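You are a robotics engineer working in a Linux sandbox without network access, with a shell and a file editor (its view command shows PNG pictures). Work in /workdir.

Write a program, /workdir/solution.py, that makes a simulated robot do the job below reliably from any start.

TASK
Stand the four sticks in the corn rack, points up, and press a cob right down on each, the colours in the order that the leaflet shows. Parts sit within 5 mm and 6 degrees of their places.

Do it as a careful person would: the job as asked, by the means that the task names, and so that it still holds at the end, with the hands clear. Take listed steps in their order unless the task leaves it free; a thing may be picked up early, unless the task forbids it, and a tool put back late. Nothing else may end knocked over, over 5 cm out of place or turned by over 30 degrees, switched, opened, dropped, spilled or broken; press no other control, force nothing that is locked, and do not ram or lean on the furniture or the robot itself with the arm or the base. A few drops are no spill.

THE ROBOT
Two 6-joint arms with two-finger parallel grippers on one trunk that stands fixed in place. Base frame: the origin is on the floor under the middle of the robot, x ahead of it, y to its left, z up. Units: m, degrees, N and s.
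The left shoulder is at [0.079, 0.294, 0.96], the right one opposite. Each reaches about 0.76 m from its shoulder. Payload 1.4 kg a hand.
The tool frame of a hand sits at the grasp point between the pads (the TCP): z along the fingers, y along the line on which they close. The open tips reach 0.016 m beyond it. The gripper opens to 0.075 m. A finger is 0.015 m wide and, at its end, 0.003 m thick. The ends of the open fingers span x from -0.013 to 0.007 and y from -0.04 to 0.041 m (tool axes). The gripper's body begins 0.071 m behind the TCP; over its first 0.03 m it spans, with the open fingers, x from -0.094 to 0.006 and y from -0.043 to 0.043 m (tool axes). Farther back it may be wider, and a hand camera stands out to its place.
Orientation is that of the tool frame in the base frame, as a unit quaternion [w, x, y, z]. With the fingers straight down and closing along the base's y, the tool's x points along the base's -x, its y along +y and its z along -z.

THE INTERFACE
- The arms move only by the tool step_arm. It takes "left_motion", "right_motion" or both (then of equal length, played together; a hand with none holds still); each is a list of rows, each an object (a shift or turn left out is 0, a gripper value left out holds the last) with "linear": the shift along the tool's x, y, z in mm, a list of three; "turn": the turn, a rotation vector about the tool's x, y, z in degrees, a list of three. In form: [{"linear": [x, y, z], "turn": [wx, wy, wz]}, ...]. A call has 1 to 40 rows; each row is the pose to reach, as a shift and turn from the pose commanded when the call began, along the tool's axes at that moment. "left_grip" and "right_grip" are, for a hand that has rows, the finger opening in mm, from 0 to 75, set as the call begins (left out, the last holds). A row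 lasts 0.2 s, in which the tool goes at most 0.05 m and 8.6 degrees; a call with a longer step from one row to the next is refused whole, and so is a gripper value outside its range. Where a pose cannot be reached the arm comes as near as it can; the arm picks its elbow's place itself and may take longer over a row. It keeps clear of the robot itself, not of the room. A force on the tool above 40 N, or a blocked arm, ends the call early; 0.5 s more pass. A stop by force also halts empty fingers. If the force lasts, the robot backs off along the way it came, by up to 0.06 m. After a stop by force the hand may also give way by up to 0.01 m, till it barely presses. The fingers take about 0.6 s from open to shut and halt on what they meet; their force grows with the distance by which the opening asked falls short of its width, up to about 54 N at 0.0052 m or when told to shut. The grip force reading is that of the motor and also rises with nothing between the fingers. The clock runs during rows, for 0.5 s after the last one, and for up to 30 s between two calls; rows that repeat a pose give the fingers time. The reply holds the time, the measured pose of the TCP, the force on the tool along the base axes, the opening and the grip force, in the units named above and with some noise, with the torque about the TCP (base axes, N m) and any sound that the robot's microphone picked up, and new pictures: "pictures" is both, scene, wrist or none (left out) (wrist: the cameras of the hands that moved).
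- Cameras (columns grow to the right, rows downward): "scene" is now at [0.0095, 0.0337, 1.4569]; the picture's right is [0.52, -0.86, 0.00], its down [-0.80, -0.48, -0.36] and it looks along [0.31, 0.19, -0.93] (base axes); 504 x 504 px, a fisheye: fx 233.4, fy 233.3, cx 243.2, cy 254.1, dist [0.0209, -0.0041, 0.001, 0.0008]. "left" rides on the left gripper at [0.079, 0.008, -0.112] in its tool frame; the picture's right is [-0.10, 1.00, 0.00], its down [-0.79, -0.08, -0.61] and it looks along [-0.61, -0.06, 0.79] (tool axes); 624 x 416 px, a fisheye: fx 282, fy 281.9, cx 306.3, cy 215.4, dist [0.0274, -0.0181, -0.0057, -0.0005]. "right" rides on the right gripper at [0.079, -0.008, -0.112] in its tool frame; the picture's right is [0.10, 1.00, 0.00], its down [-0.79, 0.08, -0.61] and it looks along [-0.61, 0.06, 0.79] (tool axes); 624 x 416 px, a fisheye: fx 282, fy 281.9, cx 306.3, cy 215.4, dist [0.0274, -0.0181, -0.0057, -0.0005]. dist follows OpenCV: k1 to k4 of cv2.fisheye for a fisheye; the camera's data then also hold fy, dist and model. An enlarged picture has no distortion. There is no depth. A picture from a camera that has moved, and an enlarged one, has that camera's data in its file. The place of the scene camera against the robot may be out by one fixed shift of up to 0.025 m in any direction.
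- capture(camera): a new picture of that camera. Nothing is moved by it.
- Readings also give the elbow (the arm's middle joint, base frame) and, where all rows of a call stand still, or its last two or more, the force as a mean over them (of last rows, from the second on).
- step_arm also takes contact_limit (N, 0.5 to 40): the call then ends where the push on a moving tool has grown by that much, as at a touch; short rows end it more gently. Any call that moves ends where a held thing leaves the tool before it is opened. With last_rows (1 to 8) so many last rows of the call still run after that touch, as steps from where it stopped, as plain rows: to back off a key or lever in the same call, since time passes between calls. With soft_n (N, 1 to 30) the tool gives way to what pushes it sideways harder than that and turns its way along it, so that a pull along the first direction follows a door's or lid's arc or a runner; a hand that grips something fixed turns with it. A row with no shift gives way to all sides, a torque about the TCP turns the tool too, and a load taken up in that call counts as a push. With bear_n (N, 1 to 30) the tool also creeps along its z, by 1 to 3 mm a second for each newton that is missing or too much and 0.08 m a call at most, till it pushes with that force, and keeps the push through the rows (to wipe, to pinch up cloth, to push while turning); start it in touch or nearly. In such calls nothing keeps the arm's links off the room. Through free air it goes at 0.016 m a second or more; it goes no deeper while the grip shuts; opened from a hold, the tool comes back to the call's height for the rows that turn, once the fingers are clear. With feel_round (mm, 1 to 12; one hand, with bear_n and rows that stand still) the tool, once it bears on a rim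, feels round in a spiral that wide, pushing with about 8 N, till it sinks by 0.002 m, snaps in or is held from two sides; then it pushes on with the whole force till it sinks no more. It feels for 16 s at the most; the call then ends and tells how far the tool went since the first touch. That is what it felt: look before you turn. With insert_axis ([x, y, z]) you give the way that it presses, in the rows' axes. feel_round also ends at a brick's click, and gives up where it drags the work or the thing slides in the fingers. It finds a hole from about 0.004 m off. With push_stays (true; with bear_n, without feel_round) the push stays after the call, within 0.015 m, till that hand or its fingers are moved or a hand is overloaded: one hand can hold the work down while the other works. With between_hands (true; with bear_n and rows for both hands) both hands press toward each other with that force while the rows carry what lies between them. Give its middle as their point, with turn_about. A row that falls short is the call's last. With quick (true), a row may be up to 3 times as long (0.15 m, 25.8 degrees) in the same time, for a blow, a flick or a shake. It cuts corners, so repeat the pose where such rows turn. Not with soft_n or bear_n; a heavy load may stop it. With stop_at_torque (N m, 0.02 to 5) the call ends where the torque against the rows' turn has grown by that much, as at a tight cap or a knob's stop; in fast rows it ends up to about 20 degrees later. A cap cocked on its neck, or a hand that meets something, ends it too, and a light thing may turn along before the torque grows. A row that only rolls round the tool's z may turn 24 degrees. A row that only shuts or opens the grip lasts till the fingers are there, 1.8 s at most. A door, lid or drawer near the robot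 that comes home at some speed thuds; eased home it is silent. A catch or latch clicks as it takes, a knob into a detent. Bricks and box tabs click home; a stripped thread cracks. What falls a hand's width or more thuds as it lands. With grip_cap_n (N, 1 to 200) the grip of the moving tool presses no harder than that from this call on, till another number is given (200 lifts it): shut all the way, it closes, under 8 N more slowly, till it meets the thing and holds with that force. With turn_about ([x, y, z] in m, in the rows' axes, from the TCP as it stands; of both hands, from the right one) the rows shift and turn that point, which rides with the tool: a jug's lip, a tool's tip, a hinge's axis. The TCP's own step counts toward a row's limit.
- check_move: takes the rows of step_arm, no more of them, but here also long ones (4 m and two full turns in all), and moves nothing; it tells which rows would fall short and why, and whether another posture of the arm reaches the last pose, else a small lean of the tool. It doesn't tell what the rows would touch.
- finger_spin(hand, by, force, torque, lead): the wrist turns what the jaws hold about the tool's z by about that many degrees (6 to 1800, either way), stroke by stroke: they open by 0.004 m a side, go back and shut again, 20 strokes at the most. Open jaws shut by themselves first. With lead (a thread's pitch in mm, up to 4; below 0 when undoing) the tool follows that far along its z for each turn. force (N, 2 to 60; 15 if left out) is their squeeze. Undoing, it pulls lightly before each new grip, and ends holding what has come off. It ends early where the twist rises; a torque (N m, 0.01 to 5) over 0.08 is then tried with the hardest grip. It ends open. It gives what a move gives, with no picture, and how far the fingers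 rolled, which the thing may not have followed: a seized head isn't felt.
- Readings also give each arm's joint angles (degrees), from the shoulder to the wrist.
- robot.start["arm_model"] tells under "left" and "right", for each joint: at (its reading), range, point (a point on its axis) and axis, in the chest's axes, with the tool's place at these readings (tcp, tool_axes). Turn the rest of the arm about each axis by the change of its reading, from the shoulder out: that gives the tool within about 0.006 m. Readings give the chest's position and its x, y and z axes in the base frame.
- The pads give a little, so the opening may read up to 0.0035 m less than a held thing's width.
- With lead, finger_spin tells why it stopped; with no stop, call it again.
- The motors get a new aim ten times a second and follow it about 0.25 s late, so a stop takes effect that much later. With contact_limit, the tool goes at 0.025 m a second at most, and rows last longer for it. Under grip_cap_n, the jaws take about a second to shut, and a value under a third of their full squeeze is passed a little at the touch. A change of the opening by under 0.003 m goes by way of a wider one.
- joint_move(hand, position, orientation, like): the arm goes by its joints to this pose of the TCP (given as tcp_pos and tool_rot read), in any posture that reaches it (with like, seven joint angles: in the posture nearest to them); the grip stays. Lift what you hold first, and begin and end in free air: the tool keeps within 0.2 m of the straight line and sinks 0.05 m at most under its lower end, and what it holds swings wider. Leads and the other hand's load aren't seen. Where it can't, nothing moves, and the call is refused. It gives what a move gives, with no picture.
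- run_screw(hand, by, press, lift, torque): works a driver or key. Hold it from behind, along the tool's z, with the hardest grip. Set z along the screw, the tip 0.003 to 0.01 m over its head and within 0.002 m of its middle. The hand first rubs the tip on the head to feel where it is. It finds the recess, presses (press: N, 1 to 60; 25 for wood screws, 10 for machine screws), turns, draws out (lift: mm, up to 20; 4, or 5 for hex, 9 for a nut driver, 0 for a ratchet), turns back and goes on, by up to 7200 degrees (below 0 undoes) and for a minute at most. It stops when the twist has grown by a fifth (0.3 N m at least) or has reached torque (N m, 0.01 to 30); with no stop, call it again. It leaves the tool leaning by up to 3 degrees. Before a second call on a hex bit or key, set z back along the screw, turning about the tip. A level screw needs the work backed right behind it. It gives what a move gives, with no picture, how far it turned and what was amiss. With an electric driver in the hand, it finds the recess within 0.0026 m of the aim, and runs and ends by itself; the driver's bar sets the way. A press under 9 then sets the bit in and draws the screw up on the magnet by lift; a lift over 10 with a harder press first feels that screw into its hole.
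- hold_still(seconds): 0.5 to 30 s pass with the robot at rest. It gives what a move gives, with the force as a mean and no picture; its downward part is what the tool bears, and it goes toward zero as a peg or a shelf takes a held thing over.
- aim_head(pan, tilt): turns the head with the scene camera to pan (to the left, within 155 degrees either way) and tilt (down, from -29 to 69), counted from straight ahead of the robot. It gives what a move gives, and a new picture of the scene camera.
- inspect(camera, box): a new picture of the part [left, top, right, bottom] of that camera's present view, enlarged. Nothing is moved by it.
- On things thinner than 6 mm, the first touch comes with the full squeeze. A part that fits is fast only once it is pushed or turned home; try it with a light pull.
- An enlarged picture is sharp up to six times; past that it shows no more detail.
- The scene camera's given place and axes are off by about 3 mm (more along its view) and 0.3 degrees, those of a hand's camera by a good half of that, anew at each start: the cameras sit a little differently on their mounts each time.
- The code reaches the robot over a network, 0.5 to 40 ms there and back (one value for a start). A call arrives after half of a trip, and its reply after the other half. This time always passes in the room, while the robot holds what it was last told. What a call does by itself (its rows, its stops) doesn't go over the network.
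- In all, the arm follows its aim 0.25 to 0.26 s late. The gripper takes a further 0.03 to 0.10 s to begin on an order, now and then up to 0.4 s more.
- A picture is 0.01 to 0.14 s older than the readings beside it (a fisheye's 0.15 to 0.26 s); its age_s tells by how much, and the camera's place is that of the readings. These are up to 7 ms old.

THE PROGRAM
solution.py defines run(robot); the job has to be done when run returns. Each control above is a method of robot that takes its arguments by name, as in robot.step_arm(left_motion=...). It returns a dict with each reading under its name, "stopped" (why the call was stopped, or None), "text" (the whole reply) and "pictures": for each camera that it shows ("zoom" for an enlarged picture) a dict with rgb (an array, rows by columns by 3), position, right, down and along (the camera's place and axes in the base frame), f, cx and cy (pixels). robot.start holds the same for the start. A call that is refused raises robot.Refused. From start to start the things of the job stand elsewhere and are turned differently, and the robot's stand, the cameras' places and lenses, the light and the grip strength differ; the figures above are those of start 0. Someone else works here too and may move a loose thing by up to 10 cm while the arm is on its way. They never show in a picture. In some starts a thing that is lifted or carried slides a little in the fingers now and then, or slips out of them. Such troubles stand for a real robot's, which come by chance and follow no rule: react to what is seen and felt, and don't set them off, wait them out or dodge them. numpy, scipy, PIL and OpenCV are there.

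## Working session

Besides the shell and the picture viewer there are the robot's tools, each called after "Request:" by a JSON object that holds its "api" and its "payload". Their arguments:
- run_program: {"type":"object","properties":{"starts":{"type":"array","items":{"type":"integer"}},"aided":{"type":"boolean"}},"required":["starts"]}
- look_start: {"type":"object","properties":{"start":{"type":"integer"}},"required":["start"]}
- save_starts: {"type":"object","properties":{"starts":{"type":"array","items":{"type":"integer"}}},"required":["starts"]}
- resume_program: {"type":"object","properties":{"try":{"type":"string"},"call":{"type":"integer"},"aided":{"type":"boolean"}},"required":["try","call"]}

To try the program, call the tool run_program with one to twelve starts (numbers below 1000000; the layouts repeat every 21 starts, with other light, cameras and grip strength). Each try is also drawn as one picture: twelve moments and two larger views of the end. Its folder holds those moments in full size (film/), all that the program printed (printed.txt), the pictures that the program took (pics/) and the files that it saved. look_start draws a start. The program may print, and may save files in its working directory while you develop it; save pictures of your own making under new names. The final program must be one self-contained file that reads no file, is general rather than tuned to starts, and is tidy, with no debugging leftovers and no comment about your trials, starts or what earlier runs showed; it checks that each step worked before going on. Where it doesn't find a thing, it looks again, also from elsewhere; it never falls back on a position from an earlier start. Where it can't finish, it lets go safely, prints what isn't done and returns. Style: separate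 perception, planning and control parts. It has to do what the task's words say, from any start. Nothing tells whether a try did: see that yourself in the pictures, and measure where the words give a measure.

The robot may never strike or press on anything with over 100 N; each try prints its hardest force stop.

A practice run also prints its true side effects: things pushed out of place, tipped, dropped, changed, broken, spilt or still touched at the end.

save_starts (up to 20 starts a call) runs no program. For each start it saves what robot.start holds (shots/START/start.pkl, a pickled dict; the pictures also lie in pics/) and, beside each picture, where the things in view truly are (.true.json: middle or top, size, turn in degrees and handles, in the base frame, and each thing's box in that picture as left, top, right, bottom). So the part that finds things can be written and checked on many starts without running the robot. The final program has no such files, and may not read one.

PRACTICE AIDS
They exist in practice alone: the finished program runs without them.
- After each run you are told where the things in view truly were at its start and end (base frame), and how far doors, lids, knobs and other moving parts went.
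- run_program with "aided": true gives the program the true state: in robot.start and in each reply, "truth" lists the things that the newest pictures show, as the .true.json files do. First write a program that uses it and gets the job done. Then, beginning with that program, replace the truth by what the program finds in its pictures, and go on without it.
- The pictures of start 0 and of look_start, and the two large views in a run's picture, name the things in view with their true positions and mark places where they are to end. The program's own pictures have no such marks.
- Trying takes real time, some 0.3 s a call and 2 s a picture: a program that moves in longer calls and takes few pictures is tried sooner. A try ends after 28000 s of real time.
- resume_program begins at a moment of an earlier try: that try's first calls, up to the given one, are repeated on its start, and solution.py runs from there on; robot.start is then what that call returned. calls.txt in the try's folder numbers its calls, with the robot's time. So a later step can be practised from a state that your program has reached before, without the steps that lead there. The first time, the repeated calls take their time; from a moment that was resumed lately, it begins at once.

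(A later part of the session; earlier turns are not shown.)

```bash
cd /workdir/dev; cat parts/45* parts/50* parts/55*
```

```text
# ======================================================================================
# Perception: what lies on the table, and the leaflet
# ======================================================================================

def flattened(view, image, frame, count, step):
    """The image as it falls on a frame's xy plane, in a square of count pixels around its origin."""
    corners = np.array([[0, 0], [count, 0], [count, count], [0, count]], np.float32)
    pixels = view.project(apply(frame, np.c_[(corners - count / 2) * step, np.zeros(4)]))
    mapping = cv2.getPerspectiveTransform(corners, pixels.astype(np.float32))
    return cv2.warpPerspective(image.astype(np.float32), mapping, (count, count), flags=cv2.WARP_INVERSE_MAP | 1)


def evidence(view, colour, scale):
    """From 0 to 1 for each pixel: how much it looks like a part of this colour, at so many pixels for a metre.

    The pale ones need more than their tint: a stick is a bright line, and the white cob has kernels.
    """
    tone = tones(view.raw, max((0.0006 if colour == "wood" else 0.002) * scale, 0.6))
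    like = likeness(tone, colour)
    if colour == "wood":
        disc = cv2.getStructuringElement(cv2.MORPH_ELLIPSE, (int(0.006 * scale) * 2 + 1,) * 2)
        return like * np.clip(cv2.morphologyEx(tone[..., 2], cv2.MORPH_TOPHAT, disc) / 0.3, 0, 1)
    if colour == "white":
        fine = tones(view.raw, max(0.0008 * scale, 0.7))[..., 2]
        dy, dx = (slope * 0.001 * scale for slope in np.gradient(fine))
        xx, xy, yy = (cv2.GaussianBlur(product, (0, 0), 0.003 * scale) for product in (dx * dx, dx * dy, dy * dy))
        grain = np.sqrt(np.maximum((xx + yy) / 2 - np.hypot((xx - yy) / 2, xy), 0))
        return like * np.clip(grain / 0.008 - 0.5, 0, 1)
    return like


def spot_parts(view, colour, around, radius):
    """Parts of one colour that seem to lie near a point and at its height; they may be the wrong way round."""
    shape = shape_of(colour)
    step = min(shape.radius / 2.5, 0.003)
    count = int((2 * radius + shape.length) / step)
    length, width, aside = (round(size / step) for size in (0.48 * shape.length, 1.3 * shape.radius, 2 * shape.radius))
    image = evidence(view, colour, view.focal / np.linalg.norm(around - view.eye))
    found = []
    for angle in np.arange(0, 180, 3 if shape is STICK else 6) * DEG:
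        frame = pose_of(around, turn(2, angle))
        half = cv2.blur(flattened(view, image, frame, count, step), (length, width))
        half = np.maximum(half - np.maximum(np.roll(half, aside, 0), np.roll(half, -aside, 0)), 0)
        score = np.sqrt(np.roll(half, length // 2, 1) * np.roll(half, -length // 2, 1))
        for row, column in np.argwhere((score > 0.38) & (score == cv2.dilate(score, np.ones((aside, length))))):
            middle = apply(frame, np.array([column - count / 2, row - count / 2, 0]) * step)
            found.append((score[row, column], middle, angle))
    parts = []
    for score, middle, angle in sorted(found, key=lambda item: -item[0]):
        if np.linalg.norm(middle - around) < radius and all(distance_to_part(middle, part) > shape.radius for part in parts):
            parts.append(Part(shape, part_pose(middle - shape.length / 2 * heading(angle), heading(angle)), colour))
    return parts


def confirm_part(view, spotted, hidden):
    """A spotted part, the right way round and fitted to its outline; None if the outline isn't there."""
    shape = spotted.shape
    doubt = pose_doubt([0.008, 0.003, 0.008], [4 * DEG, 3 * DEG], shape.length / 2)
    ways = [spotted, replace(spotted, pose=part_pose(spotted.at(shape.length), -spotted.axis))]
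    fit = max((Fit([view], [Guess(part, doubt)], hidden) for part in ways), key=Fit.merit)
    if fit.agreement(0) < (0.82 if shape is STICK else 0.68):
        return None
    pose = fit.as_seen(0, fit.part_pose(0))
    return replace(spotted, pose=part_pose(pose[:3, 3], pose[:3, 2]), merit=fit.merit())


def right_edge(view, inside):
    """The y at which the table ends, going to the right from a point on it."""
    ahead, aside = np.meshgrid(np.linspace(-0.12, 0.05, 20), np.arange(-0.3, -0.7, -0.005))
    pixels = view.project(np.stack([inside[0] + ahead, aside, np.full_like(aside, inside[2])], -1))
    brown = np.nan_to_num(view.sample(pixels, likeness(tones(view.raw, 1.0), "table")))
    return aside[np.argmin(np.append((brown > 0.3).mean(1)[:-1] > 0.25, False)), 0]


def find_leaflet(view, rack):
    """Pose of the leaflet, found by the racks printed on it and fitted to its edges; or None."""
    real = np.zeros(view.raw.shape[:2], np.uint8)
    cv2.fillConvexPoly(real, cv2.convexHull(np.round(view.project(apply(rack, RACK_CORNERS))).astype(np.int32)), 1)
    real = cv2.dilate(real, np.ones((9, 9)))
    printed = np.argwhere(cv2.erode((greenness(view.rgb) > 0.025) * (1 - real), np.ones((3, 3))))[:, ::-1]
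    if len(printed) < 100:
        return None
    middle = np.array([0, 0.4 * LEAFLET_SIZE[1], 0])
    seen = view.on_level(np.percentile(printed, [3, 97], axis=0).mean(0), rack[2, 3] + middle[1] * np.sin(LEAFLET_SLOPE))
    following = np.roll(LEAFLET_CORNERS, -1, 0)
    points = np.linspace(LEAFLET_CORNERS, following, 32, axis=1)[:, 1:-1].reshape(-1, 3)
    outward = np.repeat(unit(np.cross(following - LEAFLET_CORNERS, Z)), 30, 0)
    image = tones(view.raw, 0.8)

    def sheets(moves):
        rot = turn(2, moves[..., 2] - np.pi / 2) @ turn(0, LEAFLET_SLOPE)
        return pose_of(seen + moves * [1, 1, 0], rot) @ pose_of(-middle)

    def merit(moves):
        pixels, beyond = (view.project(apply(sheets(moves), p)) for p in (points, points + 0.005 * outward))
        return edges_merit(image, pixels, beyond - pixels, "paper").mean(1)

    move, best = seek(merit, np.diag([0.025, 0.025, 12 * DEG]) ** 2)
    return sheets(move) if best > 0.25 else None


def read_order(view, leaflet):
    """The colours, from left to right, in the leaflet's drawing of the rack from above; or None."""
    green = cv2.morphologyEx((greenness(view.rgb) > 0.04).astype(np.uint8), cv2.MORPH_CLOSE, np.ones((3, 3)))
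    contours, family = cv2.findContours(green, cv2.RETR_CCOMP, cv2.CHAIN_APPROX_NONE)
    tone = tones(view.raw, 0.8)
    tints = np.array([TINTS[colour] for colour in COB_COLOURS])
    for k, drawing in enumerate(contours):
        discs = [cv2.minEnclosingCircle(hole) for hole, (*_, parent) in zip(contours, family[0])
                 if parent == k and cv2.contourArea(hole) > max(0.015 * cv2.contourArea(drawing), 20)]
        if len(discs) != len(COB_COLOURS):
            continue
        discs.sort(key=lambda disc: view.rays(disc[0]) @ leaflet[:3, 0])
        spread = heading(np.arange(40) * 2.4)[:, :2] * np.sqrt(np.linspace(0, 0.4, 40))[:, None]
        seen = np.array([view.sample(middle + radius * spread, tone)[:, :2].mean(0) for middle, radius in discs])
        costs = np.sum(((seen[:, None] - tints[:, :2]) / tints[:, 2:]) ** 2, -1)
        ranked = sorted((costs[range(len(discs)), order].sum(), order) for order in itertools.permutations(range(len(discs))))
        if ranked[1][0] > ranked[0][0] + 6:
            return [COB_COLOURS[k] for k in ranked[0][1]]
    return None
# ======================================================================================
# Planning: free space and paths
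# ======================================================================================

WIDE_OPEN = 0.075

# Balls (x, y, z, radius) that cover the links, each in its own frame.
LINK_BALLS = [np.array(balls) for balls in (
    [[0, 0, 0.11, 0.045], [0, 0, 0.19, 0.045], [0, 0, 0.264, 0.052]],
    [[x, 0, 0.06, 0.04] for x in (0.06, 0.12, 0.18, 0.245)],
    [[0.037, 0, 0, 0.04], [0.074, 0, 0, 0.042]])]
PALM_BALLS = np.array([[x, y, -0.093, 0.03] for x in (-0.068, -0.02) for y in (-0.022, 0.022)]
                      + [[-0.044, 0, -0.13, 0.04], [0.015, 0, -0.125, 0.022], [0.05, 0, -0.125, 0.02],
                         [0.088, 0, -0.122, 0.022]])
FINGER_BALLS = np.array([[x, y, z, radius] for xs, y, z, radius in (
    ((-0.01, -0.04, -0.068), 0.014, -0.06, 0.017), ((-0.008, -0.03, -0.052), 0.012, -0.042, 0.015),
    ((-0.005, -0.031), 0.007, -0.023, 0.012), ((-0.002, -0.02), 0.003, -0.006, 0.009),
    ((-0.004,), 0.001, 0.008, 0.009)) for x in xs])
HAND_START = sum(len(balls) for balls in LINK_BALLS)
FINGERS_START = HAND_START + len(PALM_BALLS)
LOAD_START = FINGERS_START + 2 * len(FINGER_BALLS)
TRUNK = ((pose_of([-0.05, 0, 0.45]), np.array([0.17, 0.36, 0.48])),
         (pose_of([-0.03, 0, 1.2]), np.array([0.11, 0.09, 0.35])))


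@dataclass
class Load:
    """A part in a hand, with its pose in the tool's frame."""
    part: Part
    seat: np.ndarray


def hand_balls(opening):
    finger = FINGER_BALLS + [0, opening / 2, 0, 0]
    return np.concatenate([PALM_BALLS, finger, finger * [1, -1, 1, 1]])


def carried(pose, balls):
    return apply(pose, balls[:, :3]), balls[:, 3]


def arm_balls(hand, q, opening, load=None):
    """Middles and radii of the balls that cover an arm and what it holds."""
    frames = link_frames(hand, q)
    tool = hand_balls(opening)
    if load:
        shape = load.part.shape
        heights = np.linspace(shape.radius, shape.length - shape.radius / 2, 7)
        tool = np.r_[tool, np.c_[apply(load.seat, np.outer(heights, Z)), shape.radius_at(heights) + 0.001]]
    middles, radii = zip(*map(carried, frames[:3] + frames[-1:], LINK_BALLS + [tool]))
    return np.concatenate(middles, -2), np.concatenate(radii)


def gaps_between(a, b):
    """Gap from each ball of one set to the nearest ball of another."""
    return (np.linalg.norm(a[0][..., :, None, :] - b[0][..., None, :, :], axis=-1) - b[1]).min(-1) - a[1]


def distance_to_box(points, pose, half):
    beyond = np.abs((points - pose[:3, 3]) @ pose[:3, :3]) - half
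    return np.linalg.norm(np.maximum(beyond, 0), axis=-1) + np.minimum(beyond.max(-1), 0)


def distance_to_part(points, part):
    shape = part.shape
    height = np.clip((points - part.pose[:3, 3]) @ part.axis, shape.radius / 2, shape.length - shape.radius / 2)
    return np.linalg.norm(points - part.at(height), axis=-1) - shape.radius_at(height)


def hidden_by_balls(eye, points, middles, radii):
    """Which points have one of the balls between them and the eye."""
    away = np.linalg.norm(middles - eye, axis=1) > radii + 0.025
    rays, offsets = points - eye, middles[away] - eye
    share = np.clip(offsets @ rays.T / np.sum(rays ** 2, 1), 0, 1)
    return (np.linalg.norm(share[..., None] * rays - offsets[:, None], axis=-1) < 0.9 * radii[away, None]).any(0)


@dataclass
class Room:
    """What an arm has to keep clear of."""
    table: float = TABLE_HEIGHT_GUESS
    sides: tuple = (-0.4, 0.5)      # the arms stay between these values of y
    boxes: tuple = ()
    parts: tuple = ()
    other_arm: tuple = None

    def gaps(self, hand, q, opening, load=None, reaching=False):
        """Gap between each ball of the arm and the nearest obstacle; reaching fingers may touch the table."""
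        middles, radii = arm_balls(hand, q, opening, load)
        distance = middles[..., 2] - self.table - CLUTTER_HEIGHT
        if reaching:
            distance[..., FINGERS_START:] += CLUTTER_HEIGHT + 0.012
        distance = np.minimum(distance, np.minimum(middles[..., 1] - self.sides[0], self.sides[1] - middles[..., 1]))
        for box in self.boxes:
            distance = np.minimum(distance, distance_to_box(middles, *box))
        for part in self.parts:
            distance = np.minimum(distance, distance_to_part(middles, part))
        gaps = distance - radii
        gaps[..., :3] = np.maximum(gaps[..., :3], 0.03)     # the upper arm can hardly get out of the way
        if self.other_arm is not None:
            gaps = np.minimum(gaps, gaps_between((middles, radii), self.other_arm))
        far = (middles[..., HAND_START:, :], radii[HAND_START:])
        own = [distance_to_box(far[0], *box) - far[1] for box in TRUNK]
        own.append(gaps_between(far, (middles[..., :5, :], radii[:5])))
        gaps[..., HAND_START:] = np.minimum(gaps[..., HAND_START:], np.min(own, 0))
        return gaps

    def hides(self, eye, points):
        """Which points lie in or behind the rack or one of the room's cobs."""
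        line = points[:, None] + np.linspace(0, 0.6, 16)[:, None] * (eye - points[:, None])
        depths = [distance_to_box(line, *box) for box in self.boxes[:1]]
        depths += [distance_to_part(line, part) for part in self.parts if part.shape is COB]
        return np.any([(depth < 0.001).any(1) for depth in depths] + [np.zeros(len(points), bool)], 0)

    def clearance(self, hand, q, opening, load=None):
        return self.gaps(hand, q, opening, load).min(-1)


def plan_path(room, hand, start, goal, opening, load=None, margin=0.025):
    """Joint waypoints from start to goal that keep clear of the room, or None."""
    random = np.random.default_rng(0)

    def passable(ends, vias):
        """Whether the way from one end to each via is free; near the end it may be as tight as the end."""
        fractions = np.linspace(0, 1, 15)[:, None]
        q = ends + fractions * (vias[:, None] - ends)
        gaps = room.gaps(hand, q, opening, load)
        gone = np.linalg.norm(forward(hand, q)[..., :3, 3] - forward(hand, ends)[:3, 3], axis=-1)
        wanted = np.minimum(margin, room.gaps(hand, ends, opening, load) - 0.002 + 0.1 * gone[..., None])
        return (gaps >= wanted).all((1, 2))

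    def cost(a, b):
        return np.linalg.norm((a - b) * [1, 1, 0.8, 0.5, 0.4, 0.3], axis=-1)

    middle = (start + goal) / 2
    if passable(start, middle[None])[0] and passable(goal, middle[None])[0]:
        return [goal]
    leaving, arriving = [], []
    ends = forward(hand, np.array([start, goal]))
    for spread in (0.15, 0.3, 0.5, 0.8):
        vias = start + random.uniform(0, 1, (400, 1)) * (goal - start) + random.normal(0, spread, (400, 6))
        back, up = random.uniform(0, 0.3 * spread + 0.05, (2, 20, 1, 1))
        vias = np.r_[vias, solve_joints(hand, shifted(ends, up * Z - back * ends[:, :3, 2])).reshape(-1, 6)]
        vias = vias[joint_room(vias) > 3 * DEG]
        vias = vias[room.clearance(hand, vias, opening, load) > margin]
        if not len(vias):
            continue
        out, back = passable(start, vias), passable(goal, vias)
        if (out & back).any():
            vias = vias[out & back]
            return [vias[np.argmin(cost(start, vias) + cost(vias, goal))], goal]
        leaving += list(vias[out])
        arriving += list(vias[back])
    if arriving:
        arriving = np.array(arriving)
        for first in sorted(leaving, key=lambda q: cost(start, q))[:25]:
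            seconds = arriving[passable(first, arriving)]
            if len(seconds):
                return [first, seconds[np.argmin(cost(first, seconds) + cost(seconds, goal))], goal]
    return None


CAMERA_SEAT = {hand: np.array([0.079, 0.008 * SIGN[hand], -0.112]) for hand in HANDS}
CAMERA_TILT = 37.7 * DEG        # between the tool's z and the hand camera's axis


def viewpoint(hand, target, distance, azimuth, elevation, ahead=17 * DEG, roll=0.0):
    """Tool pose whose camera sees the target from there, by the given angle ahead of its axis."""
    sight = tool_axes(azimuth, elevation, roll)
    rot = sight @ turn(1, CAMERA_TILT - ahead)
    return pose_of(target - sight[..., 2] * np.asarray(distance)[..., None] - rot @ CAMERA_SEAT[hand], rot)


def survey_postures(room, hand, rack, count):
    """Postures, as unlike each other as can be, from which a hand's camera sees the whole rack."""
    random = np.random.default_rng(1)
    n = 3000
    target = apply(rack, RACK_HEIGHT * Z)
    ahead = target - ARM_ROOT[hand]
    distance = random.uniform(0.24, 0.5, n)
    poses = viewpoint(hand, target + random.normal(0, [0.04, 0.04, 0], (n, 3)), distance,
                      np.arctan2(ahead[1], ahead[0]) + random.uniform(-45, 45, n) * DEG,
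                      random.uniform(28, 70, n) * DEG, roll=random.uniform(-50, 50, n) * DEG)
    q = solve_joints(hand, poses)
    seen = apply(inverse(poses), apply(rack, RACK_CORNERS)) - CAMERA_SEAT[hand]
    rise = np.arctan2(seen[..., 0], seen[..., 2]) + CAMERA_TILT
    good = ((joint_room(q) > 6 * DEG) & (room.clearance(hand, q, WIDE_OPEN) > 0.05)
            & (rise.min(1) > -3 * DEG) & (rise.max(1) < 36 * DEG)
            & (angle_between(seen, turn(1, -CAMERA_TILT) @ Z).max(1) < 44 * DEG))
    if good.sum() < count:
        raise Trouble(f"the {hand} hand cannot look at the rack")
    q, distance, rise = q[good], distance[good], rise[good]
    chosen = [np.argmin(np.abs(rise - 18 * DEG).max(1) + np.abs(distance - 0.42) + 0.2 * np.abs(q[:, 4:]).sum(1))]
    while len(chosen) < count:
        chosen.append(np.linalg.norm(q[:, None] - q[chosen], axis=-1).min(1).argmax())
    tour, left = [chosen[0]], chosen[1:]
    while left:
        tour.append(min(left, key=lambda k: np.abs(q[k] - q[tour[-1]]).max()))
        left.remove(tour[-1])
    return q[tour]


def plan_watch(room, hand, vital, wanted, eyes):
    """Posture from which a hand's camera sees the vital points, and most of the wanted ones, from a new side."""
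    random = np.random.default_rng(4)
    n = 6000
    target = vital.mean(0)
    azimuth, distance = random.uniform(-120, 120, n) * DEG, random.uniform(0.18, 0.55, n)
    elevation, roll = random.uniform(11, 45, n) * DEG, random.normal(0, 8, n) * DEG
    poses = viewpoint(hand, target, distance, azimuth, elevation, random.uniform(12, 26, n) * DEG, roll)
    q = solve_joints(hand, poses)
    novelty = np.min([np.abs(np.sin(azimuth - np.arctan2(*(target - eye)[1::-1]))) for eye in eyes], 0)
    merit = novelty - 1.2 * distance - 0.5 * elevation - 0.3 * np.abs(roll)
    chosen = np.flatnonzero(joint_room(q) > 5 * DEG)
    chosen = chosen[room.clearance(hand, q[chosen], WIDE_OPEN) > 0.035]
    points = np.r_[vital, wanted]
    best = (-np.inf, None)
    for k in chosen[np.argsort(-merit[chosen])]:
        if merit[k] < best[0]:
            break
        eye = apply(poses[k], CAMERA_SEAT[hand])
        lines = eye + np.linspace(0, 1.4, 90)[:, None, None] * (vital - eye)
        if any((distance_to_part(lines if part.shape is STICK else lines[:64], part) < 0.01).any() for part in room.parts):
            continue
        hidden = (hidden_by_balls(eye, points, room.other_arm[0], room.other_arm[1] + 0.004)
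                  | hidden_by_balls(eye, points, *carried(poses[k], hand_balls(WIDE_OPEN))) | room.hides(eye, points))
        if not hidden[:len(vital)].any() and merit[k] - 0.5 * hidden.mean() > best[0]:
            best = (merit[k] - 0.5 * hidden.mean(), q[k])
    if best[1] is None:
        raise Trouble(f"the {hand} hand finds no place to watch from")
    return best[1]


def plan_retreat(room, hand, pose, opening, load=None, distance=0.07):
    """Tool pose to draw back to in a straight line, with the fingers sliding along what lies between them."""
    ways = turn(1, np.arange(-90, 91, 10) * DEG) @ -Z @ pose[:3, :3].T
    ways = np.r_[ways, [Z]] if load else ways
    steps = np.linspace(0, distance, 8)[:, None, None] * ways
    q = solve_joints(hand, shifted(pose, steps))
    gaps = room.gaps(hand, q, opening, load)
    scraping = np.minimum(gaps - np.minimum(gaps[0], 0.015), 0).min((0, 2))
    merit = (np.minimum(gaps[-1].min(-1), 0.04) + 3 * scraping + 0.3 * np.minimum(joint_room(q[1:]).min(0), 3 * DEG)
             + (0.03 if load else 0.005) * ways[:, 2])
    return shifted(pose, steps[-1, merit.argmax()])


PARK = {"left": solve_joints("left", pose_of([0.24, 0.42, 1.0], tool_axes(25 * DEG, 85 * DEG))),
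        "right": solve_joints("right", pose_of([0.24, -0.3, 1.0], tool_axes(0.0, 85 * DEG)))}


# ======================================================================================
# Planning: grips and hand-overs
# ======================================================================================

@dataclass(frozen=True)
class Handling:
    """How a kind of part is taken and set in."""
    opening: float          # of the fingers, before they take it
    pick_depth: float       # how far the tool point goes past the axis of a lying part
    pick_heights: tuple     # distances from the foot at which it may be picked up...
    hold_heights: tuple     # ... or taken in the air
    travel: float           # from where it hovers down to its place


HANDLING = {
    STICK: Handling(0.026, -0.007, (0.047, 0.056, 0.065, 0.074, 0.081),
                    (0.018, 0.033, 0.048, 0.063, 0.078, 0.088, 0.098, 0.108), 0.06),
    COB: Handling(0.064, 0.0, (0.045, 0.06, 0.075, 0.09), (0.03, 0.045, 0.06, 0.075, 0.09, 0.102), 0.06)}
STAND_OFF = 0.06            # a hand comes to a part in a straight line from this far


def combinations(*choices):
    return [grid.ravel() for grid in np.meshgrid(*choices, indexing="ij")]


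def grip_pose(height, lean, spin=0.0, depth=0.0, flip=0.0):
    """Tool pose in a part's frame; with a positive lean the fingers point toward the foot."""
    height, lean, spin, flip = np.broadcast_arrays(height, lean, spin, flip)
    rot = tool_axes(spin, lean, flip)
    return pose_of(np.multiply.outer(height, Z) + depth * rot[..., 2], rot)


def spun(angle):
    return pose_of(np.zeros(3), turn(2, angle))


def backed(pose, distance):
    return pose @ pose_of(-distance * Z)


def comfort(room, hand, poses, opening):
    """How well an arm takes these poses: 1 with room to spare, below 0 if it cannot."""
    q = solve_joints(hand, poses)
    score = np.minimum(np.minimum(joint_room(q) / (10 * DEG), (q[..., 2] - ELBOW_STRAIGHT) / (40 * DEG)), 1)
    reached = score > 0
    if reached.any():
        gaps = room.gaps(hand, q[reached], opening, reaching=True)
        score[reached] = np.min([score[reached], (gaps[:, :FINGERS_START].min(-1) - 0.004) / 0.016,
                                 gaps[:, FINGERS_START:].min(-1) / 0.008], 0)
    return score


def best_placing(room, hand, grips, shape, goal):
    """For each grip on a part, the best tool pose to bring the part to its goal, with a score."""
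    poses = goal @ spun(np.arange(0, 360, 6) * DEG) @ grips[:, None]
    handling = HANDLING[shape]
    score = np.minimum(comfort(room, hand, poses, handling.opening),
                       comfort(room, hand, shifted(poses, handling.travel * Z), handling.opening))
    ranking = score - 0.3 * np.abs(solve_joints(hand, poses)[..., 4])
    best = np.arange(len(grips)), ranking.argmax(1)
    return poses[best], score[best]


def hand_gaps(shape, giving, taking):
    """Least gap between two hands at these poses while one of them lets go and the other takes hold."""
    shut, opened = hand_balls(2 * shape.radius), hand_balls(HANDLING[shape].opening)
    return np.minimum(gaps_between(carried(giving, shut), carried(taking, opened)).min(-1),
                      gaps_between(carried(giving, opened), carried(taking, shut)).min(-1))


class Route:
    """Rates the ways from a grip on a part to its goal: directly, or by one or two hand-overs."""

    def __init__(self, room, shape, goal):
        self.room, self.shape, self.goal = room, shape, goal
        heights, leans = combinations(HANDLING[shape].hold_heights, np.array([-32, -16, 0, 8, 16, 22, 28, 36]) * DEG)
        grips = grip_pose(heights, leans)
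        palm = carried(grips, PALM_BALLS)
        self.grips = grips[(distance_to_part(palm[0], Part(shape, np.eye(4))) - palm[1]).min(1) > 0.004]
        self.merits = {hand: self.direct(hand, self.grips) for hand in HANDS}
        passing = self.passing(self.grips)
        self.merits = {hand: np.maximum(self.merits[hand], (passing + self.merits[OTHER[hand]]).max(1))
                       for hand in HANDS}

    def direct(self, hand, grips):
        """Merit of setting the part in with each of these grips."""
        _, score = best_placing(self.room, hand, grips, self.shape, self.goal)
        return np.where(score > 0, score - 6 * np.abs(grips[:, 2, 3] - 0.08), -np.inf)

    def passing(self, grips):
        """Merit, below 0, of passing the part from each of these grips to each of the standard ones."""
        facing = spun(110 * DEG - np.arctan2(grips[:, 1, 2], grips[:, 0, 2])) @ grips
        gaps = np.array([hand_gaps(self.shape, grip, self.grips) for grip in facing])
        off_middle = np.abs(self.grips[:, 2, 3] - self.shape.length / 2)
        return np.where(gaps > 0.007, 25 * np.minimum(gaps, 0.016) - 0.9 - 2 * off_middle, -np.inf)

    def onward(self, hand, grips):
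        """Merit of each standard grip of the other hand as the next one after each of these."""
        return self.passing(grips) + self.merits[OTHER[hand]]


def plan_pick(room, part, route):
    """The hand and the grip, in the part's frame, that serve best to pick a part up."""
    handling = HANDLING[part.shape]
    heights, leans, flips = combinations(handling.pick_heights, np.arange(-48, 37, 6) * DEG, (0, np.pi))
    spins = np.array([0, -10, 10, -20, 20]) * DEG
    grips = grip_pose(heights[:, None], leans[:, None], spins, handling.pick_depth, flips[:, None])
    best = (-np.inf, None, None)
    for hand in HANDS:
        score = np.minimum(comfort(room, hand, part.pose @ grips, handling.opening),
                           comfort(room, hand, backed(part.pose @ grips, STAND_OFF), handling.opening))
        twist = np.abs(solve_joints(hand, part.pose @ grips)[..., 5])
        score = np.where(score > 0, score - 0.5 * np.abs(leans[:, None]) - 2 * np.abs(spins) - 0.2 * twist, -np.inf)
        usable = np.flatnonzero(score.max(1) > -np.inf)
        if not len(usable):
            continue
        options = grips[usable, score[usable].argmax(1)]
        merit = score[usable].max(1) + np.maximum(route.direct(hand, options), route.onward(hand, options).max(1))
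        if merit.max() > best[0]:
            best = (merit.max(), hand, options[merit.argmax()])
    if best[1] is None:
        raise Trouble(f"the {part} is out of reach")
    return best[1:]


def meetings(room, giver, load, grip, place):
    """Joints of the giver, and the taker's grip spun to suit, for hand-overs near a place; the best first."""
    taker, shape = OTHER[giver], load.part.shape
    opening = HANDLING[shape].opening
    grips = spun(np.arange(0, 360, 5) * DEG) @ grip
    gaps = hand_gaps(shape, inverse(load.seat), grips)
    waiting = gaps_between(carried(backed(grips, STAND_OFF), hand_balls(WIDE_OPEN)),
                           carried(inverse(load.seat), hand_balls(2 * shape.radius))).min(-1)
    usable = np.flatnonzero((gaps > 0.006) & (waiting > 0.012))
    if not len(usable):
        return
    random = np.random.default_rng(2)
    n = 20000
    which = random.choice(usable, n)
    rot = tool_axes(-SIGN[giver] * random.uniform(-10, 100, n) * DEG, random.uniform(-20, 90, n) * DEG,
                    random.uniform(-100, 100, n) * DEG)
    give = pose_of(place + random.normal(0, [0.04, 0.04, 0.03], (n, 3)), rot)
    take = give @ load.seat @ grips[which]
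    q_give, q_take = solve_joints(giver, give), solve_joints(taker, take)
    q_wait = solve_joints(taker, backed(take, STAND_OFF))
    spare = np.min([joint_room(q) for q in (q_give, q_take, q_wait, solve_joints(giver, backed(give, STAND_OFF)))], 0)
    merit = (np.minimum(gaps[which], 0.018) / 0.018 + 10 * np.minimum(waiting[which], 0.04) + np.minimum(spare, 25 * DEG)
             - 3 * np.linalg.norm(give[:, :3, 3] - place, axis=1) - 3 * give[:, 2, 3]
             - 0.15 * (np.abs(q_give[:, 4:]).sum(1) + np.abs(q_take[:, 4:]).sum(1))
             - 0.3 * np.abs(np.sum(give[:, :3, 1] * take[:, :3, 1], 1)))
    chosen = np.flatnonzero(spare > 10 * DEG)
    chosen = chosen[np.argsort(-merit[chosen])][:600]
    links = arm_balls(giver, q_give[chosen], opening)[0][:, :HAND_START]
    clear = [room.clearance(giver, q_give[chosen], opening, load), room.clearance(taker, q_take[chosen], opening)]
    clear += [gaps_between((links, 0.05), arm_balls(taker, q[chosen], opening)).min(-1) for q in (q_take, q_wait)]
    for k in chosen[np.min(clear, 0) > 0.025][:3]:
        yield q_give[k], grips[which[k]]


def plan_hand_over(room, giver, load, route, place):
    """Joints of the giver and the grip for the taker, which can get there from where it is parked."""
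    taker = OTHER[giver]
    merits = route.onward(giver, inverse(load.seat)[None])[0]
    for k in np.argsort(-merits)[:min(8, np.isfinite(merits).sum())]:
        for q, grip in meetings(room, giver, load, route.grips[k], place):
            waiting = solve_joints(taker, backed(forward(giver, q) @ load.seat @ grip, STAND_OFF))
            shared = replace(room, other_arm=arm_balls(giver, q, 2 * load.part.shape.radius, load))
            if plan_path(shared, taker, PARK[taker], waiting, WIDE_OPEN):
                return q, grip
    raise Trouble(f"no way to pass the {load.part} to the {taker} hand")
```

```bash
cd /workdir/dev; cat parts/60* parts/70*
```

```text
# ======================================================================================
# Control: the arms and cameras
# ======================================================================================

FRICTION_LAG = np.array([0.25, 0.95, 0.4, 0.45, 0.35, 0.33]) * DEG     # by which a joint trails its aim
STIFFNESS = np.array([80, 80, 80, 10, 10, 10])      # of the joints, in N m for a radian
RUN_UP = (0, 0.3, 0.55, 0.7, 0.8, 0.87, 0.92, 0.96, 0.99, 1)      # slowing down, row by row
LONGEST_LEAD = 0.04         # of the pose commanded over the tool
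VIEW_DOUBT = np.diag(np.r_[np.full(3, 0.003), np.full(3, 0.3 * DEG)] ** 2)     # beyond what calibration knows of


def straining(hand, q, force, point):
    """By how much the joints' aims must lead them for the arm to push with a point of the tool's frame."""
    return force @ slopes(lambda q: apply(forward(hand, q), point), q) / STIFFNESS


class Body:
    """The robot, spoken to in true poses and joint angles."""

    def __init__(self, robot):
        self.robot, self.reply = robot, robot.start
        self.calibration = Calibration()
        self.aim = {hand: forward(hand, self.read_joints(hand)) for hand in HANDS}     # the poses commanded
        self.way = {hand: np.zeros(6) for hand in HANDS}        # in which each joint went last
        self.load = dict.fromkeys(HANDS)
        self.lenses = dict(robot.start["pictures"])
        self.mounts = {hand: inverse(self.read_pose(hand)) @ camera_pose(self.lenses[hand]) for hand in HANDS}

    def read_pose(self, hand):
        w, x, y, z = self.reply[f"{hand}_tool_rot"]
        return pose_of(self.reply[f"{hand}_tcp_pos"], Rotation.from_quat([x, y, z, w]).as_matrix())

    def read_joints(self, hand):
        """The joint readings, sharpened by the tool's position, which is read more finely."""
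        q = joints_from_reading(hand, self.reply[f"{hand}_joint angles"])
        moves = slopes(lambda q: forward(hand, q)[:3, 3], q)
        miss = self.reply[f"{hand}_tcp_pos"] - forward(hand, q)[:3, 3]
        return q + moves.T @ np.linalg.solve(moves @ moves.T + 0.06 ** 2 * np.eye(3), miss)

    def joints(self, hand):
        q = self.read_joints(hand)
        return q + self.calibration.joint_errors(hand, q)

    def pose(self, hand):
        return forward(hand, self.joints(hand))

    def opening(self, hand):
        return self.reply[f"{hand}_gripper_width"]

    def balls(self, hand):
        return arm_balls(hand, self.joints(hand), self.opening(hand), self.load[hand])

    def holds(self, hand):
        load = self.load[hand]
        return load is not None and self.opening(hand) > load.part.shape.radius

    def held(self, hand):
        """The part in a hand, with its pose brought up to date."""
        load = self.load[hand]
        load.part.pose = self.pose(hand) @ load.seat
        return load.part

    def carrying(self, hand, q):
        """The lead of the aims that bears a hand's load."""
        load = self.load[hand]
        if load is None:
            return np.zeros(6)
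        return straining(hand, q, load.part.shape.weight * Z, apply(load.seat, 0.45 * load.part.shape.length * Z))

    def as_read(self, hand, q):
        return q - self.calibration.joint_errors(hand, q - self.calibration.joint_errors(hand, q))

    def play(self, hand, aims, **options):
        """Send the tool through these poses; returns why the robot stopped early, if it did."""
        poses = [self.aim[hand]]
        for aim in aims:
            poses += list(spaced(poses[-1], aim, 0.045, 8 * DEG))
        for first in range(1, len(poses), 40):
            steps = difference(poses[first - 1], np.array(poses[first:first + 40]))
            rows = [{"linear": (step[:3] * 1000).tolist(), "turn": (step[3:] / DEG).tolist()} for step in steps]
            self.reply = self.robot.step_arm(**{f"{hand}_motion": rows}, **options)
            if self.reply["stopped"]:
                self.aim[hand], self.way[hand] = forward(hand, self.read_joints(hand)), np.zeros(6)
                return self.reply["stopped"]
        self.aim[hand] = poses[-1]
        return None

    def lead(self, hand, q):
        """By how much the joints' aims lead them, for their friction and for the load."""
        return self.way[hand] * FRICTION_LAG + self.carrying(hand, q)

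    def leading(self, hand, path):
        """Aims that make the joints pass these true angles."""
        aims, last = [], self.read_joints(hand)
        for q in self.as_read(hand, np.array(path)):
            self.way[hand] = np.where(np.abs(q - last) > 0.02 * DEG, np.sign(q - last), self.way[hand])
            aims.append(forward(hand, q + self.lead(hand, q)))
            last = q
        return aims

    def follow(self, hand, waypoints, stride=0.035):
        """Move the joints evenly from one waypoint to the next."""
        path = [self.joints(hand)]
        for q in waypoints:
            probe = forward(hand, np.linspace(path[-1], q, 9))
            steps, leg = 8 * difference(probe[:-1], probe[1:]), np.abs(q - path[-1])
            count = max(np.linalg.norm(steps[:, :3], axis=1).max() / stride,
                        np.linalg.norm(steps[:, 3:], axis=1).max() / (7 * DEG), leg.max() / (6 * DEG))
            path += list(np.linspace(path[-1], q, int(count) + 2)[1:])
        stopped = self.play(hand, self.leading(hand, path[1:] + path[-1:]))
        if not stopped and leg[:3].min() > 3 * DEG:
            # The pose commanded is never told, but after a long move it shows in the readings.
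            q = self.read_joints(hand)
            self.aim[hand] = between(self.aim[hand], forward(hand, q + self.lead(hand, q)), [0.4])[0]
        return stopped

    def glide(self, hand, pose, stride=0.02):
        """Move the tool along a straight line."""
        return self.play(hand, self.leading(hand, solve_joints(hand, spaced(self.pose(hand), pose, stride, 5 * DEG))))

    def approach(self, hand, pose, direction, tolerance, rounds=3):
        """Bring the tool exactly to a pose, ready to go on in a direction; returns the shift that is still missing.

        Each round backs the joints off and brings them in from the same side, so their friction stays the same.
        """
        q = self.as_read(hand, solve_joints(hand, pose))
        onward = solve_joints(hand, shifted(pose, 0.01 * direction)) - solve_joints(hand, pose)
        way = np.where(onward + 0.1 * DEG * self.way[hand] < 0, -1.0, 1.0)
        run_up = inverse(forward(hand, q)) @ forward(hand, q - way * (2 * FRICTION_LAG + 0.2 * DEG))
        for _ in range(rounds):
            miss = difference(self.pose(hand), pose)
            if not np.array_equal(way, self.way[hand]) or np.linalg.norm(miss[:3]) > 0.02:
                self.way[hand] = way
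                aim = forward(hand, q + self.lead(hand, q))
            elif np.linalg.norm(miss[:3]) > tolerance or np.linalg.norm(miss[3:]) > 0.8 * DEG:
                aim = self.aim[hand] @ nudge(miss * (1.0 if np.linalg.norm(miss[:3]) > 0.002 else 0.7))
            else:
                break
            if np.linalg.norm(difference(forward(hand, q), aim)[:3]) > LONGEST_LEAD:
                break
            start = shifted(aim @ run_up, -0.004 * direction)
            if self.play(hand, [*spaced(self.aim[hand], start, 0.02, 5 * DEG),
                                *between(start, aim, RUN_UP)]):
                break
        return pose[:3, 3] - self.pose(hand)[:3, 3]

    def feed(self, hand, shift, stride=0.004):
        """Shift the aim, keeping its lead; returns by how much the tool fell short."""
        goal = self.pose(hand)[:3, 3] + shift
        aims = list(spaced(self.aim[hand], shifted(self.aim[hand], shift), stride, DEG))
        self.play(hand, aims + aims[-1:])
        return goal - self.pose(hand)[:3, 3]

    def creep(self, hand, pose, tolerance, rounds=8):
        """Work the tool to a pose in small steps, without backing off; returns the shift that is still missing."""
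        for _ in range(rounds):
            miss = difference(self.pose(hand), pose)
            if np.linalg.norm(miss[:3]) < tolerance and np.linalg.norm(miss[3:]) < 0.8 * DEG:
                break
            aim, self.way[hand] = self.aim[hand] @ nudge(0.8 * miss), np.zeros(6)
            if np.linalg.norm(difference(self.read_pose(hand), aim)[:3]) > LONGEST_LEAD or self.play(hand, [aim]):
                break
        return pose[:3, 3] - self.pose(hand)[:3, 3]

    def lean(self, hand, lead):
        """The aim that leads the joints, as they stand, by these angles."""
        q = self.read_joints(hand)
        return forward(hand, q + lead)

    def push(self, hand, force, point):
        """Push with a point of the tool's frame for a moment, and ease off again."""
        aim = self.lean(hand, straining(hand, self.read_joints(hand), force, point))
        self.play(hand, list(spaced(self.aim[hand], aim, 0.01, 3 * DEG)) + [aim] * 2)
        self.relax(hand)

    def relax(self, hand):
        self.play(hand, spaced(self.aim[hand], self.lean(hand, 0.0), 0.02, 5 * DEG))
        self.way[hand] = np.zeros(6)

    def set_load(self, hand, load):
        """Note what a hand holds now, and let its aim make up for the change of weight."""
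        q = self.read_joints(hand)
        before = self.carrying(hand, q)
        self.load[hand] = load
        change = self.carrying(hand, q) - before
        if change.any():
            self.play(hand, [self.aim[hand] @ inverse(forward(hand, q)) @ forward(hand, q + change)])

    def grip(self, hand, opening):
        if abs(self.opening(hand) - opening) > 0.002:
            self.play(hand, [self.aim[hand]], **{f"{hand}_grip": 1000 * opening})

    def turn_head(self, pan, tilt):
        self.reply = self.robot.aim_head(pan=pan / DEG, tilt=tilt / DEG)
        self.lenses["scene"] = self.reply["pictures"]["scene"]

    def place(self, view):
        view.pose = self.calibration.camera(view)
        view.doubt = self.calibration.doubt_against_rack(view) + VIEW_DOUBT
        return view

    def look(self, camera, points, margin=0.2):
        """An enlarged view that shows these points with some margin, as far as the camera sees them."""
        lens = self.lenses[camera]
        if camera == "scene":
            joints, read = None, camera_pose(lens)
        else:
            self.reply = self.robot.hold_still(seconds=0.5)
            joints, read = self.read_joints(camera), self.read_pose(camera) @ self.mounts[camera]
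        pixels = fisheye_pixels(lens, apply(inverse(self.calibration.camera(Eye(camera, joints, read))), points))
        size = np.array(lens["rgb"].shape[1::-1])
        half = np.clip(np.ptp(pixels, axis=0).max() * (0.5 + margin), size[0] / 12, size[1] / 2 - 1)
        middle = np.clip((pixels.min(0) + pixels.max(0)) / 2, half, size - half - 1)
        box = [int(v) for v in np.r_[middle - half, middle + half]]
        return self.place(View(camera, self.robot.inspect(camera=camera, box=box)["pictures"]["zoom"], joints))


# ======================================================================================
# Control: looking round and moving about
# ======================================================================================

TABLE_AREA = np.array([[0.35, 0.45, TABLE_HEIGHT_GUESS], [0.9, -0.4, TABLE_HEIGHT_GUESS]])
SEARCH_SPOTS = [(x, y) for x in (0.42, 0.7) for y in (0.3, 0.0, -0.3)]
SEARCH_RADIUS = 0.215
LYING_HEIGHT = {STICK: 0.015, COB: 0.024}       # of the axis over the table, roughly
HEAD_TURNS = np.array([[0, 48], [15, 42], [-15, 54]]) * DEG
SURVEY_LOOKS = 7


def square(middle, radius):
    return middle + radius * heading(np.arange(4) * np.pi / 2)


class Site:
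    """What is known of the table, and the robot's ways of finding it out and of getting about."""

    def __init__(self, body):
        self.body, self.calibration = body, body.calibration
        self.sides = (-0.42, 0.6)
        self.leaflet, self.order = None, None
        self.lying = []
        self.placed = {}        # by shape and number of the hole

    @property
    def rack(self):
        return self.calibration.rack()

    def hole(self, number):
        return apply(self.rack, RACK_HOLES[number])

    def room(self, hand=None, without=(), headroom=0.0):
        """The room as it is for one arm, or with no arm in it."""
        boxes = [(self.rack @ pose_of(RACK_HEIGHT / 2 * Z), np.r_[RACK_HALF, RACK_HEIGHT / 2])]
        if self.leaflet is not None:
            boxes.append((self.leaflet @ pose_of([0, LEAFLET_SIZE[1] / 2, -0.1]), np.r_[LEAFLET_SIZE / 2, 0.1] + 0.008))
        parts = [part for part in self.lying + list(self.placed.values()) if part not in without]
        return Room(self.rack[2, 3] + headroom, self.sides, boxes, parts, hand and self.body.balls(OTHER[hand]))

    def hidden(self, view, part, points):
        """Which points of a part the arms or other things hide from a view."""
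        hidden = self.room(without=[other for other in self.room().parts
                                    if np.linalg.norm(other.middle - part.middle) < 0.03]).hides(view.eye, points)
        for hand in HANDS:
            hidden |= hidden_by_balls(view.eye, points, *arm_balls(hand, self.body.joints(hand), self.body.opening(hand)))
        return hidden

    # ---- moving about

    def check_move(self, hand, stopped):
        if self.body.load[hand] and not self.body.holds(hand):
            part, self.body.load[hand] = self.body.load[hand].part, None
            raise Trouble(f"the {part} has left the {hand} hand")
        if stopped:
            raise Trouble(f"the {hand} arm was stopped ({stopped})")

    def go(self, hand, q, headroom=0.0):
        body = self.body
        if np.abs(body.joints(hand) - q).max() > 1.5 * DEG:
            path = plan_path(self.room(hand, headroom=headroom), hand, body.joints(hand), q, body.opening(hand), body.load[hand])
            if path is None:
                raise Trouble(f"no free path for the {hand} arm")
            self.check_move(hand, body.follow(hand, path))

    def glide(self, hand, pose, stride=0.02):
        self.check_move(hand, self.body.glide(hand, pose, stride))

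    def draw_back(self, hand):
        body = self.body
        self.glide(hand, plan_retreat(self.room(hand), hand, body.pose(hand), body.opening(hand), body.load[hand]))

    def park(self, *hands, headroom=0.0):
        """Take arms out of the way, the one nearer to its place first."""
        for hand in sorted(hands, key=lambda hand: np.abs(self.body.joints(hand) - PARK[hand]).sum()):
            self.go(hand, PARK[hand], headroom)

    # ---- the first survey

    def survey(self):
        """Find the rack, the leaflet and the parts, and calibrate the robot on the rack."""
        self.park(*HANDS, headroom=0.1)
        for pan, tilt in HEAD_TURNS:
            self.body.turn_head(pan, tilt)
            overview = self.body.look("scene", TABLE_AREA, margin=0.0)
            if self.find_rack(overview) and self.find_leaflet(overview):
                break
        else:
            raise Trouble("the rack or the leaflet is not in sight")
        beside = self.body.look("scene", square(np.array([self.rack[0, 3], -0.5, self.rack[2, 3]]), 0.22))
        self.sides = (right_edge(beside, self.rack[:3, 3]) + 0.02, self.sides[1])
        for hand in HANDS:
            self.calibrate(hand)
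        if label_side([sight for sight, _ in self.calibration.sights]) < 0:
            self.calibration.turn_rack_round()
        self.find_leaflet(self.body.place(overview))
        self.search_table(("wood",) + COB_COLOURS)

    def find_rack(self, overview):
        rough = spot_rack(overview, self.rack[2, 3])
        if rough is None:
            return False
        if rough[:3, 0] @ self.rack[:3, 0] < 0:
            rough = rough @ spun(np.pi)
        trial = copy.deepcopy(self.calibration)
        trial.restart_rack(rough)
        view = self.body.look("scene", apply(rough, RACK_CORNERS))
        sight = sight_rack(view, rough, trial.doubt_against_rack(view), self.empty_holes())
        if sight is None or not trial.learn(sight):
            return False
        self.calibration = self.body.calibration = trial
        return True

    def empty_holes(self):
        return [number for number in range(len(RACK_HOLES)) if (STICK, number) not in self.placed]

    def find_leaflet(self, overview):
        leaflet = find_leaflet(overview, self.rack)
        if leaflet is None:
            return False
        self.leaflet = leaflet
        if self.order is None:
            last_picture = apply(leaflet, np.array([[0.25, 0, 0], [0.5, 0.45, 0]]) * np.r_[LEAFLET_SIZE, 0])
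            self.order = (read_order(self.body.look("scene", last_picture), leaflet)
                          or read_order(self.body.look("scene", apply(leaflet, LEAFLET_CORNERS), margin=0.05), leaflet))
        return self.order is not None

    def calibrate(self, hand):
        learned = 0
        for q in survey_postures(self.room(hand, headroom=0.03), hand, self.rack, SURVEY_LOOKS):
            self.go(hand, q, headroom=0.05)
            view = self.body.look(hand, apply(self.rack, RACK_CORNERS), margin=0.3)
            sight = sight_rack(view, self.rack, view.doubt)
            learned += sight is not None and self.calibration.learn(sight)
        self.park(hand, headroom=0.05)
        if learned < 3:
            raise Trouble(f"the {hand} camera cannot make out the rack")

    # ---- lying parts

    def parts_in(self, view, colour, around, radius):
        """The lying parts of a colour that a view shows near a point."""
        height = self.rack[2, 3] + LYING_HEIGHT[shape_of(colour)]
        standing = list(self.placed.values())
        parts = []
        for spotted in spot_parts(view, colour, np.r_[around[:2], height], radius):
            line = np.linspace(view.eye, spotted.middle, 300)
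            if any(distance_to_part(line, part).min() < 0.004 for part in standing):
                continue
            on_top = view.on_level(view.project(spotted.middle), self.hole(0)[2] + spotted.shape.radius)
            if np.all(np.abs(apply(inverse(self.rack), on_top)[:2]) < RACK_HALF):
                spotted.pose = shifted(spotted.pose, on_top - spotted.middle)
            parts.append(confirm_part(view, spotted, self.hidden))
        return [part for part in parts if part]

    def search_near(self, around, colours):
        """Bring up to date which parts of these colours lie near a point."""
        around = np.r_[around[:2], self.rack[2, 3] + 0.02]
        view = self.body.look("scene", square(around, SEARCH_RADIUS + 0.04), margin=0.0)
        for colour in colours:
            found = self.parts_in(view, colour, around, SEARCH_RADIUS)
            self.lying = found + [part for part in self.lying if part.colour != colour or (
                np.linalg.norm(part.middle - around) > SEARCH_RADIUS - 0.03
                and all(np.linalg.norm(part.middle - new.middle) > 0.02 for new in found))]

    def search_table(self, colours):
        self.lying = [part for part in self.lying if part.colour not in colours]
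        for spot in SEARCH_SPOTS:
            self.search_near(spot, colours)

    def unplaced_colours(self):
        done = [part.colour for part in self.placed.values()]
        return ["wood"] * bool(self.empty_holes()) + [colour for colour in COB_COLOURS if colour not in done]

    def find(self, colour):
        """The lying parts of a colour, freshly seen, from left to right."""
        def known():
            best = sorted((part for part in self.lying if part.colour == colour), key=lambda part: -part.merit)
            best = best[:len(self.empty_holes()) if colour == "wood" else 1]
            return sorted(best, key=lambda part: (part.merit < 0.75 * best[0].merit, -part.middle[1]))

        self.park(*HANDS)
        if known():
            self.search_near(known()[0].middle, self.unplaced_colours())
        for pan, tilt in HEAD_TURNS:
            if known():
                break
            self.body.turn_head(pan, tilt)
            self.search_table(self.unplaced_colours())
        if not known():
            raise Trouble(f"no {name_of(colour)} is in sight")
        return known()
```

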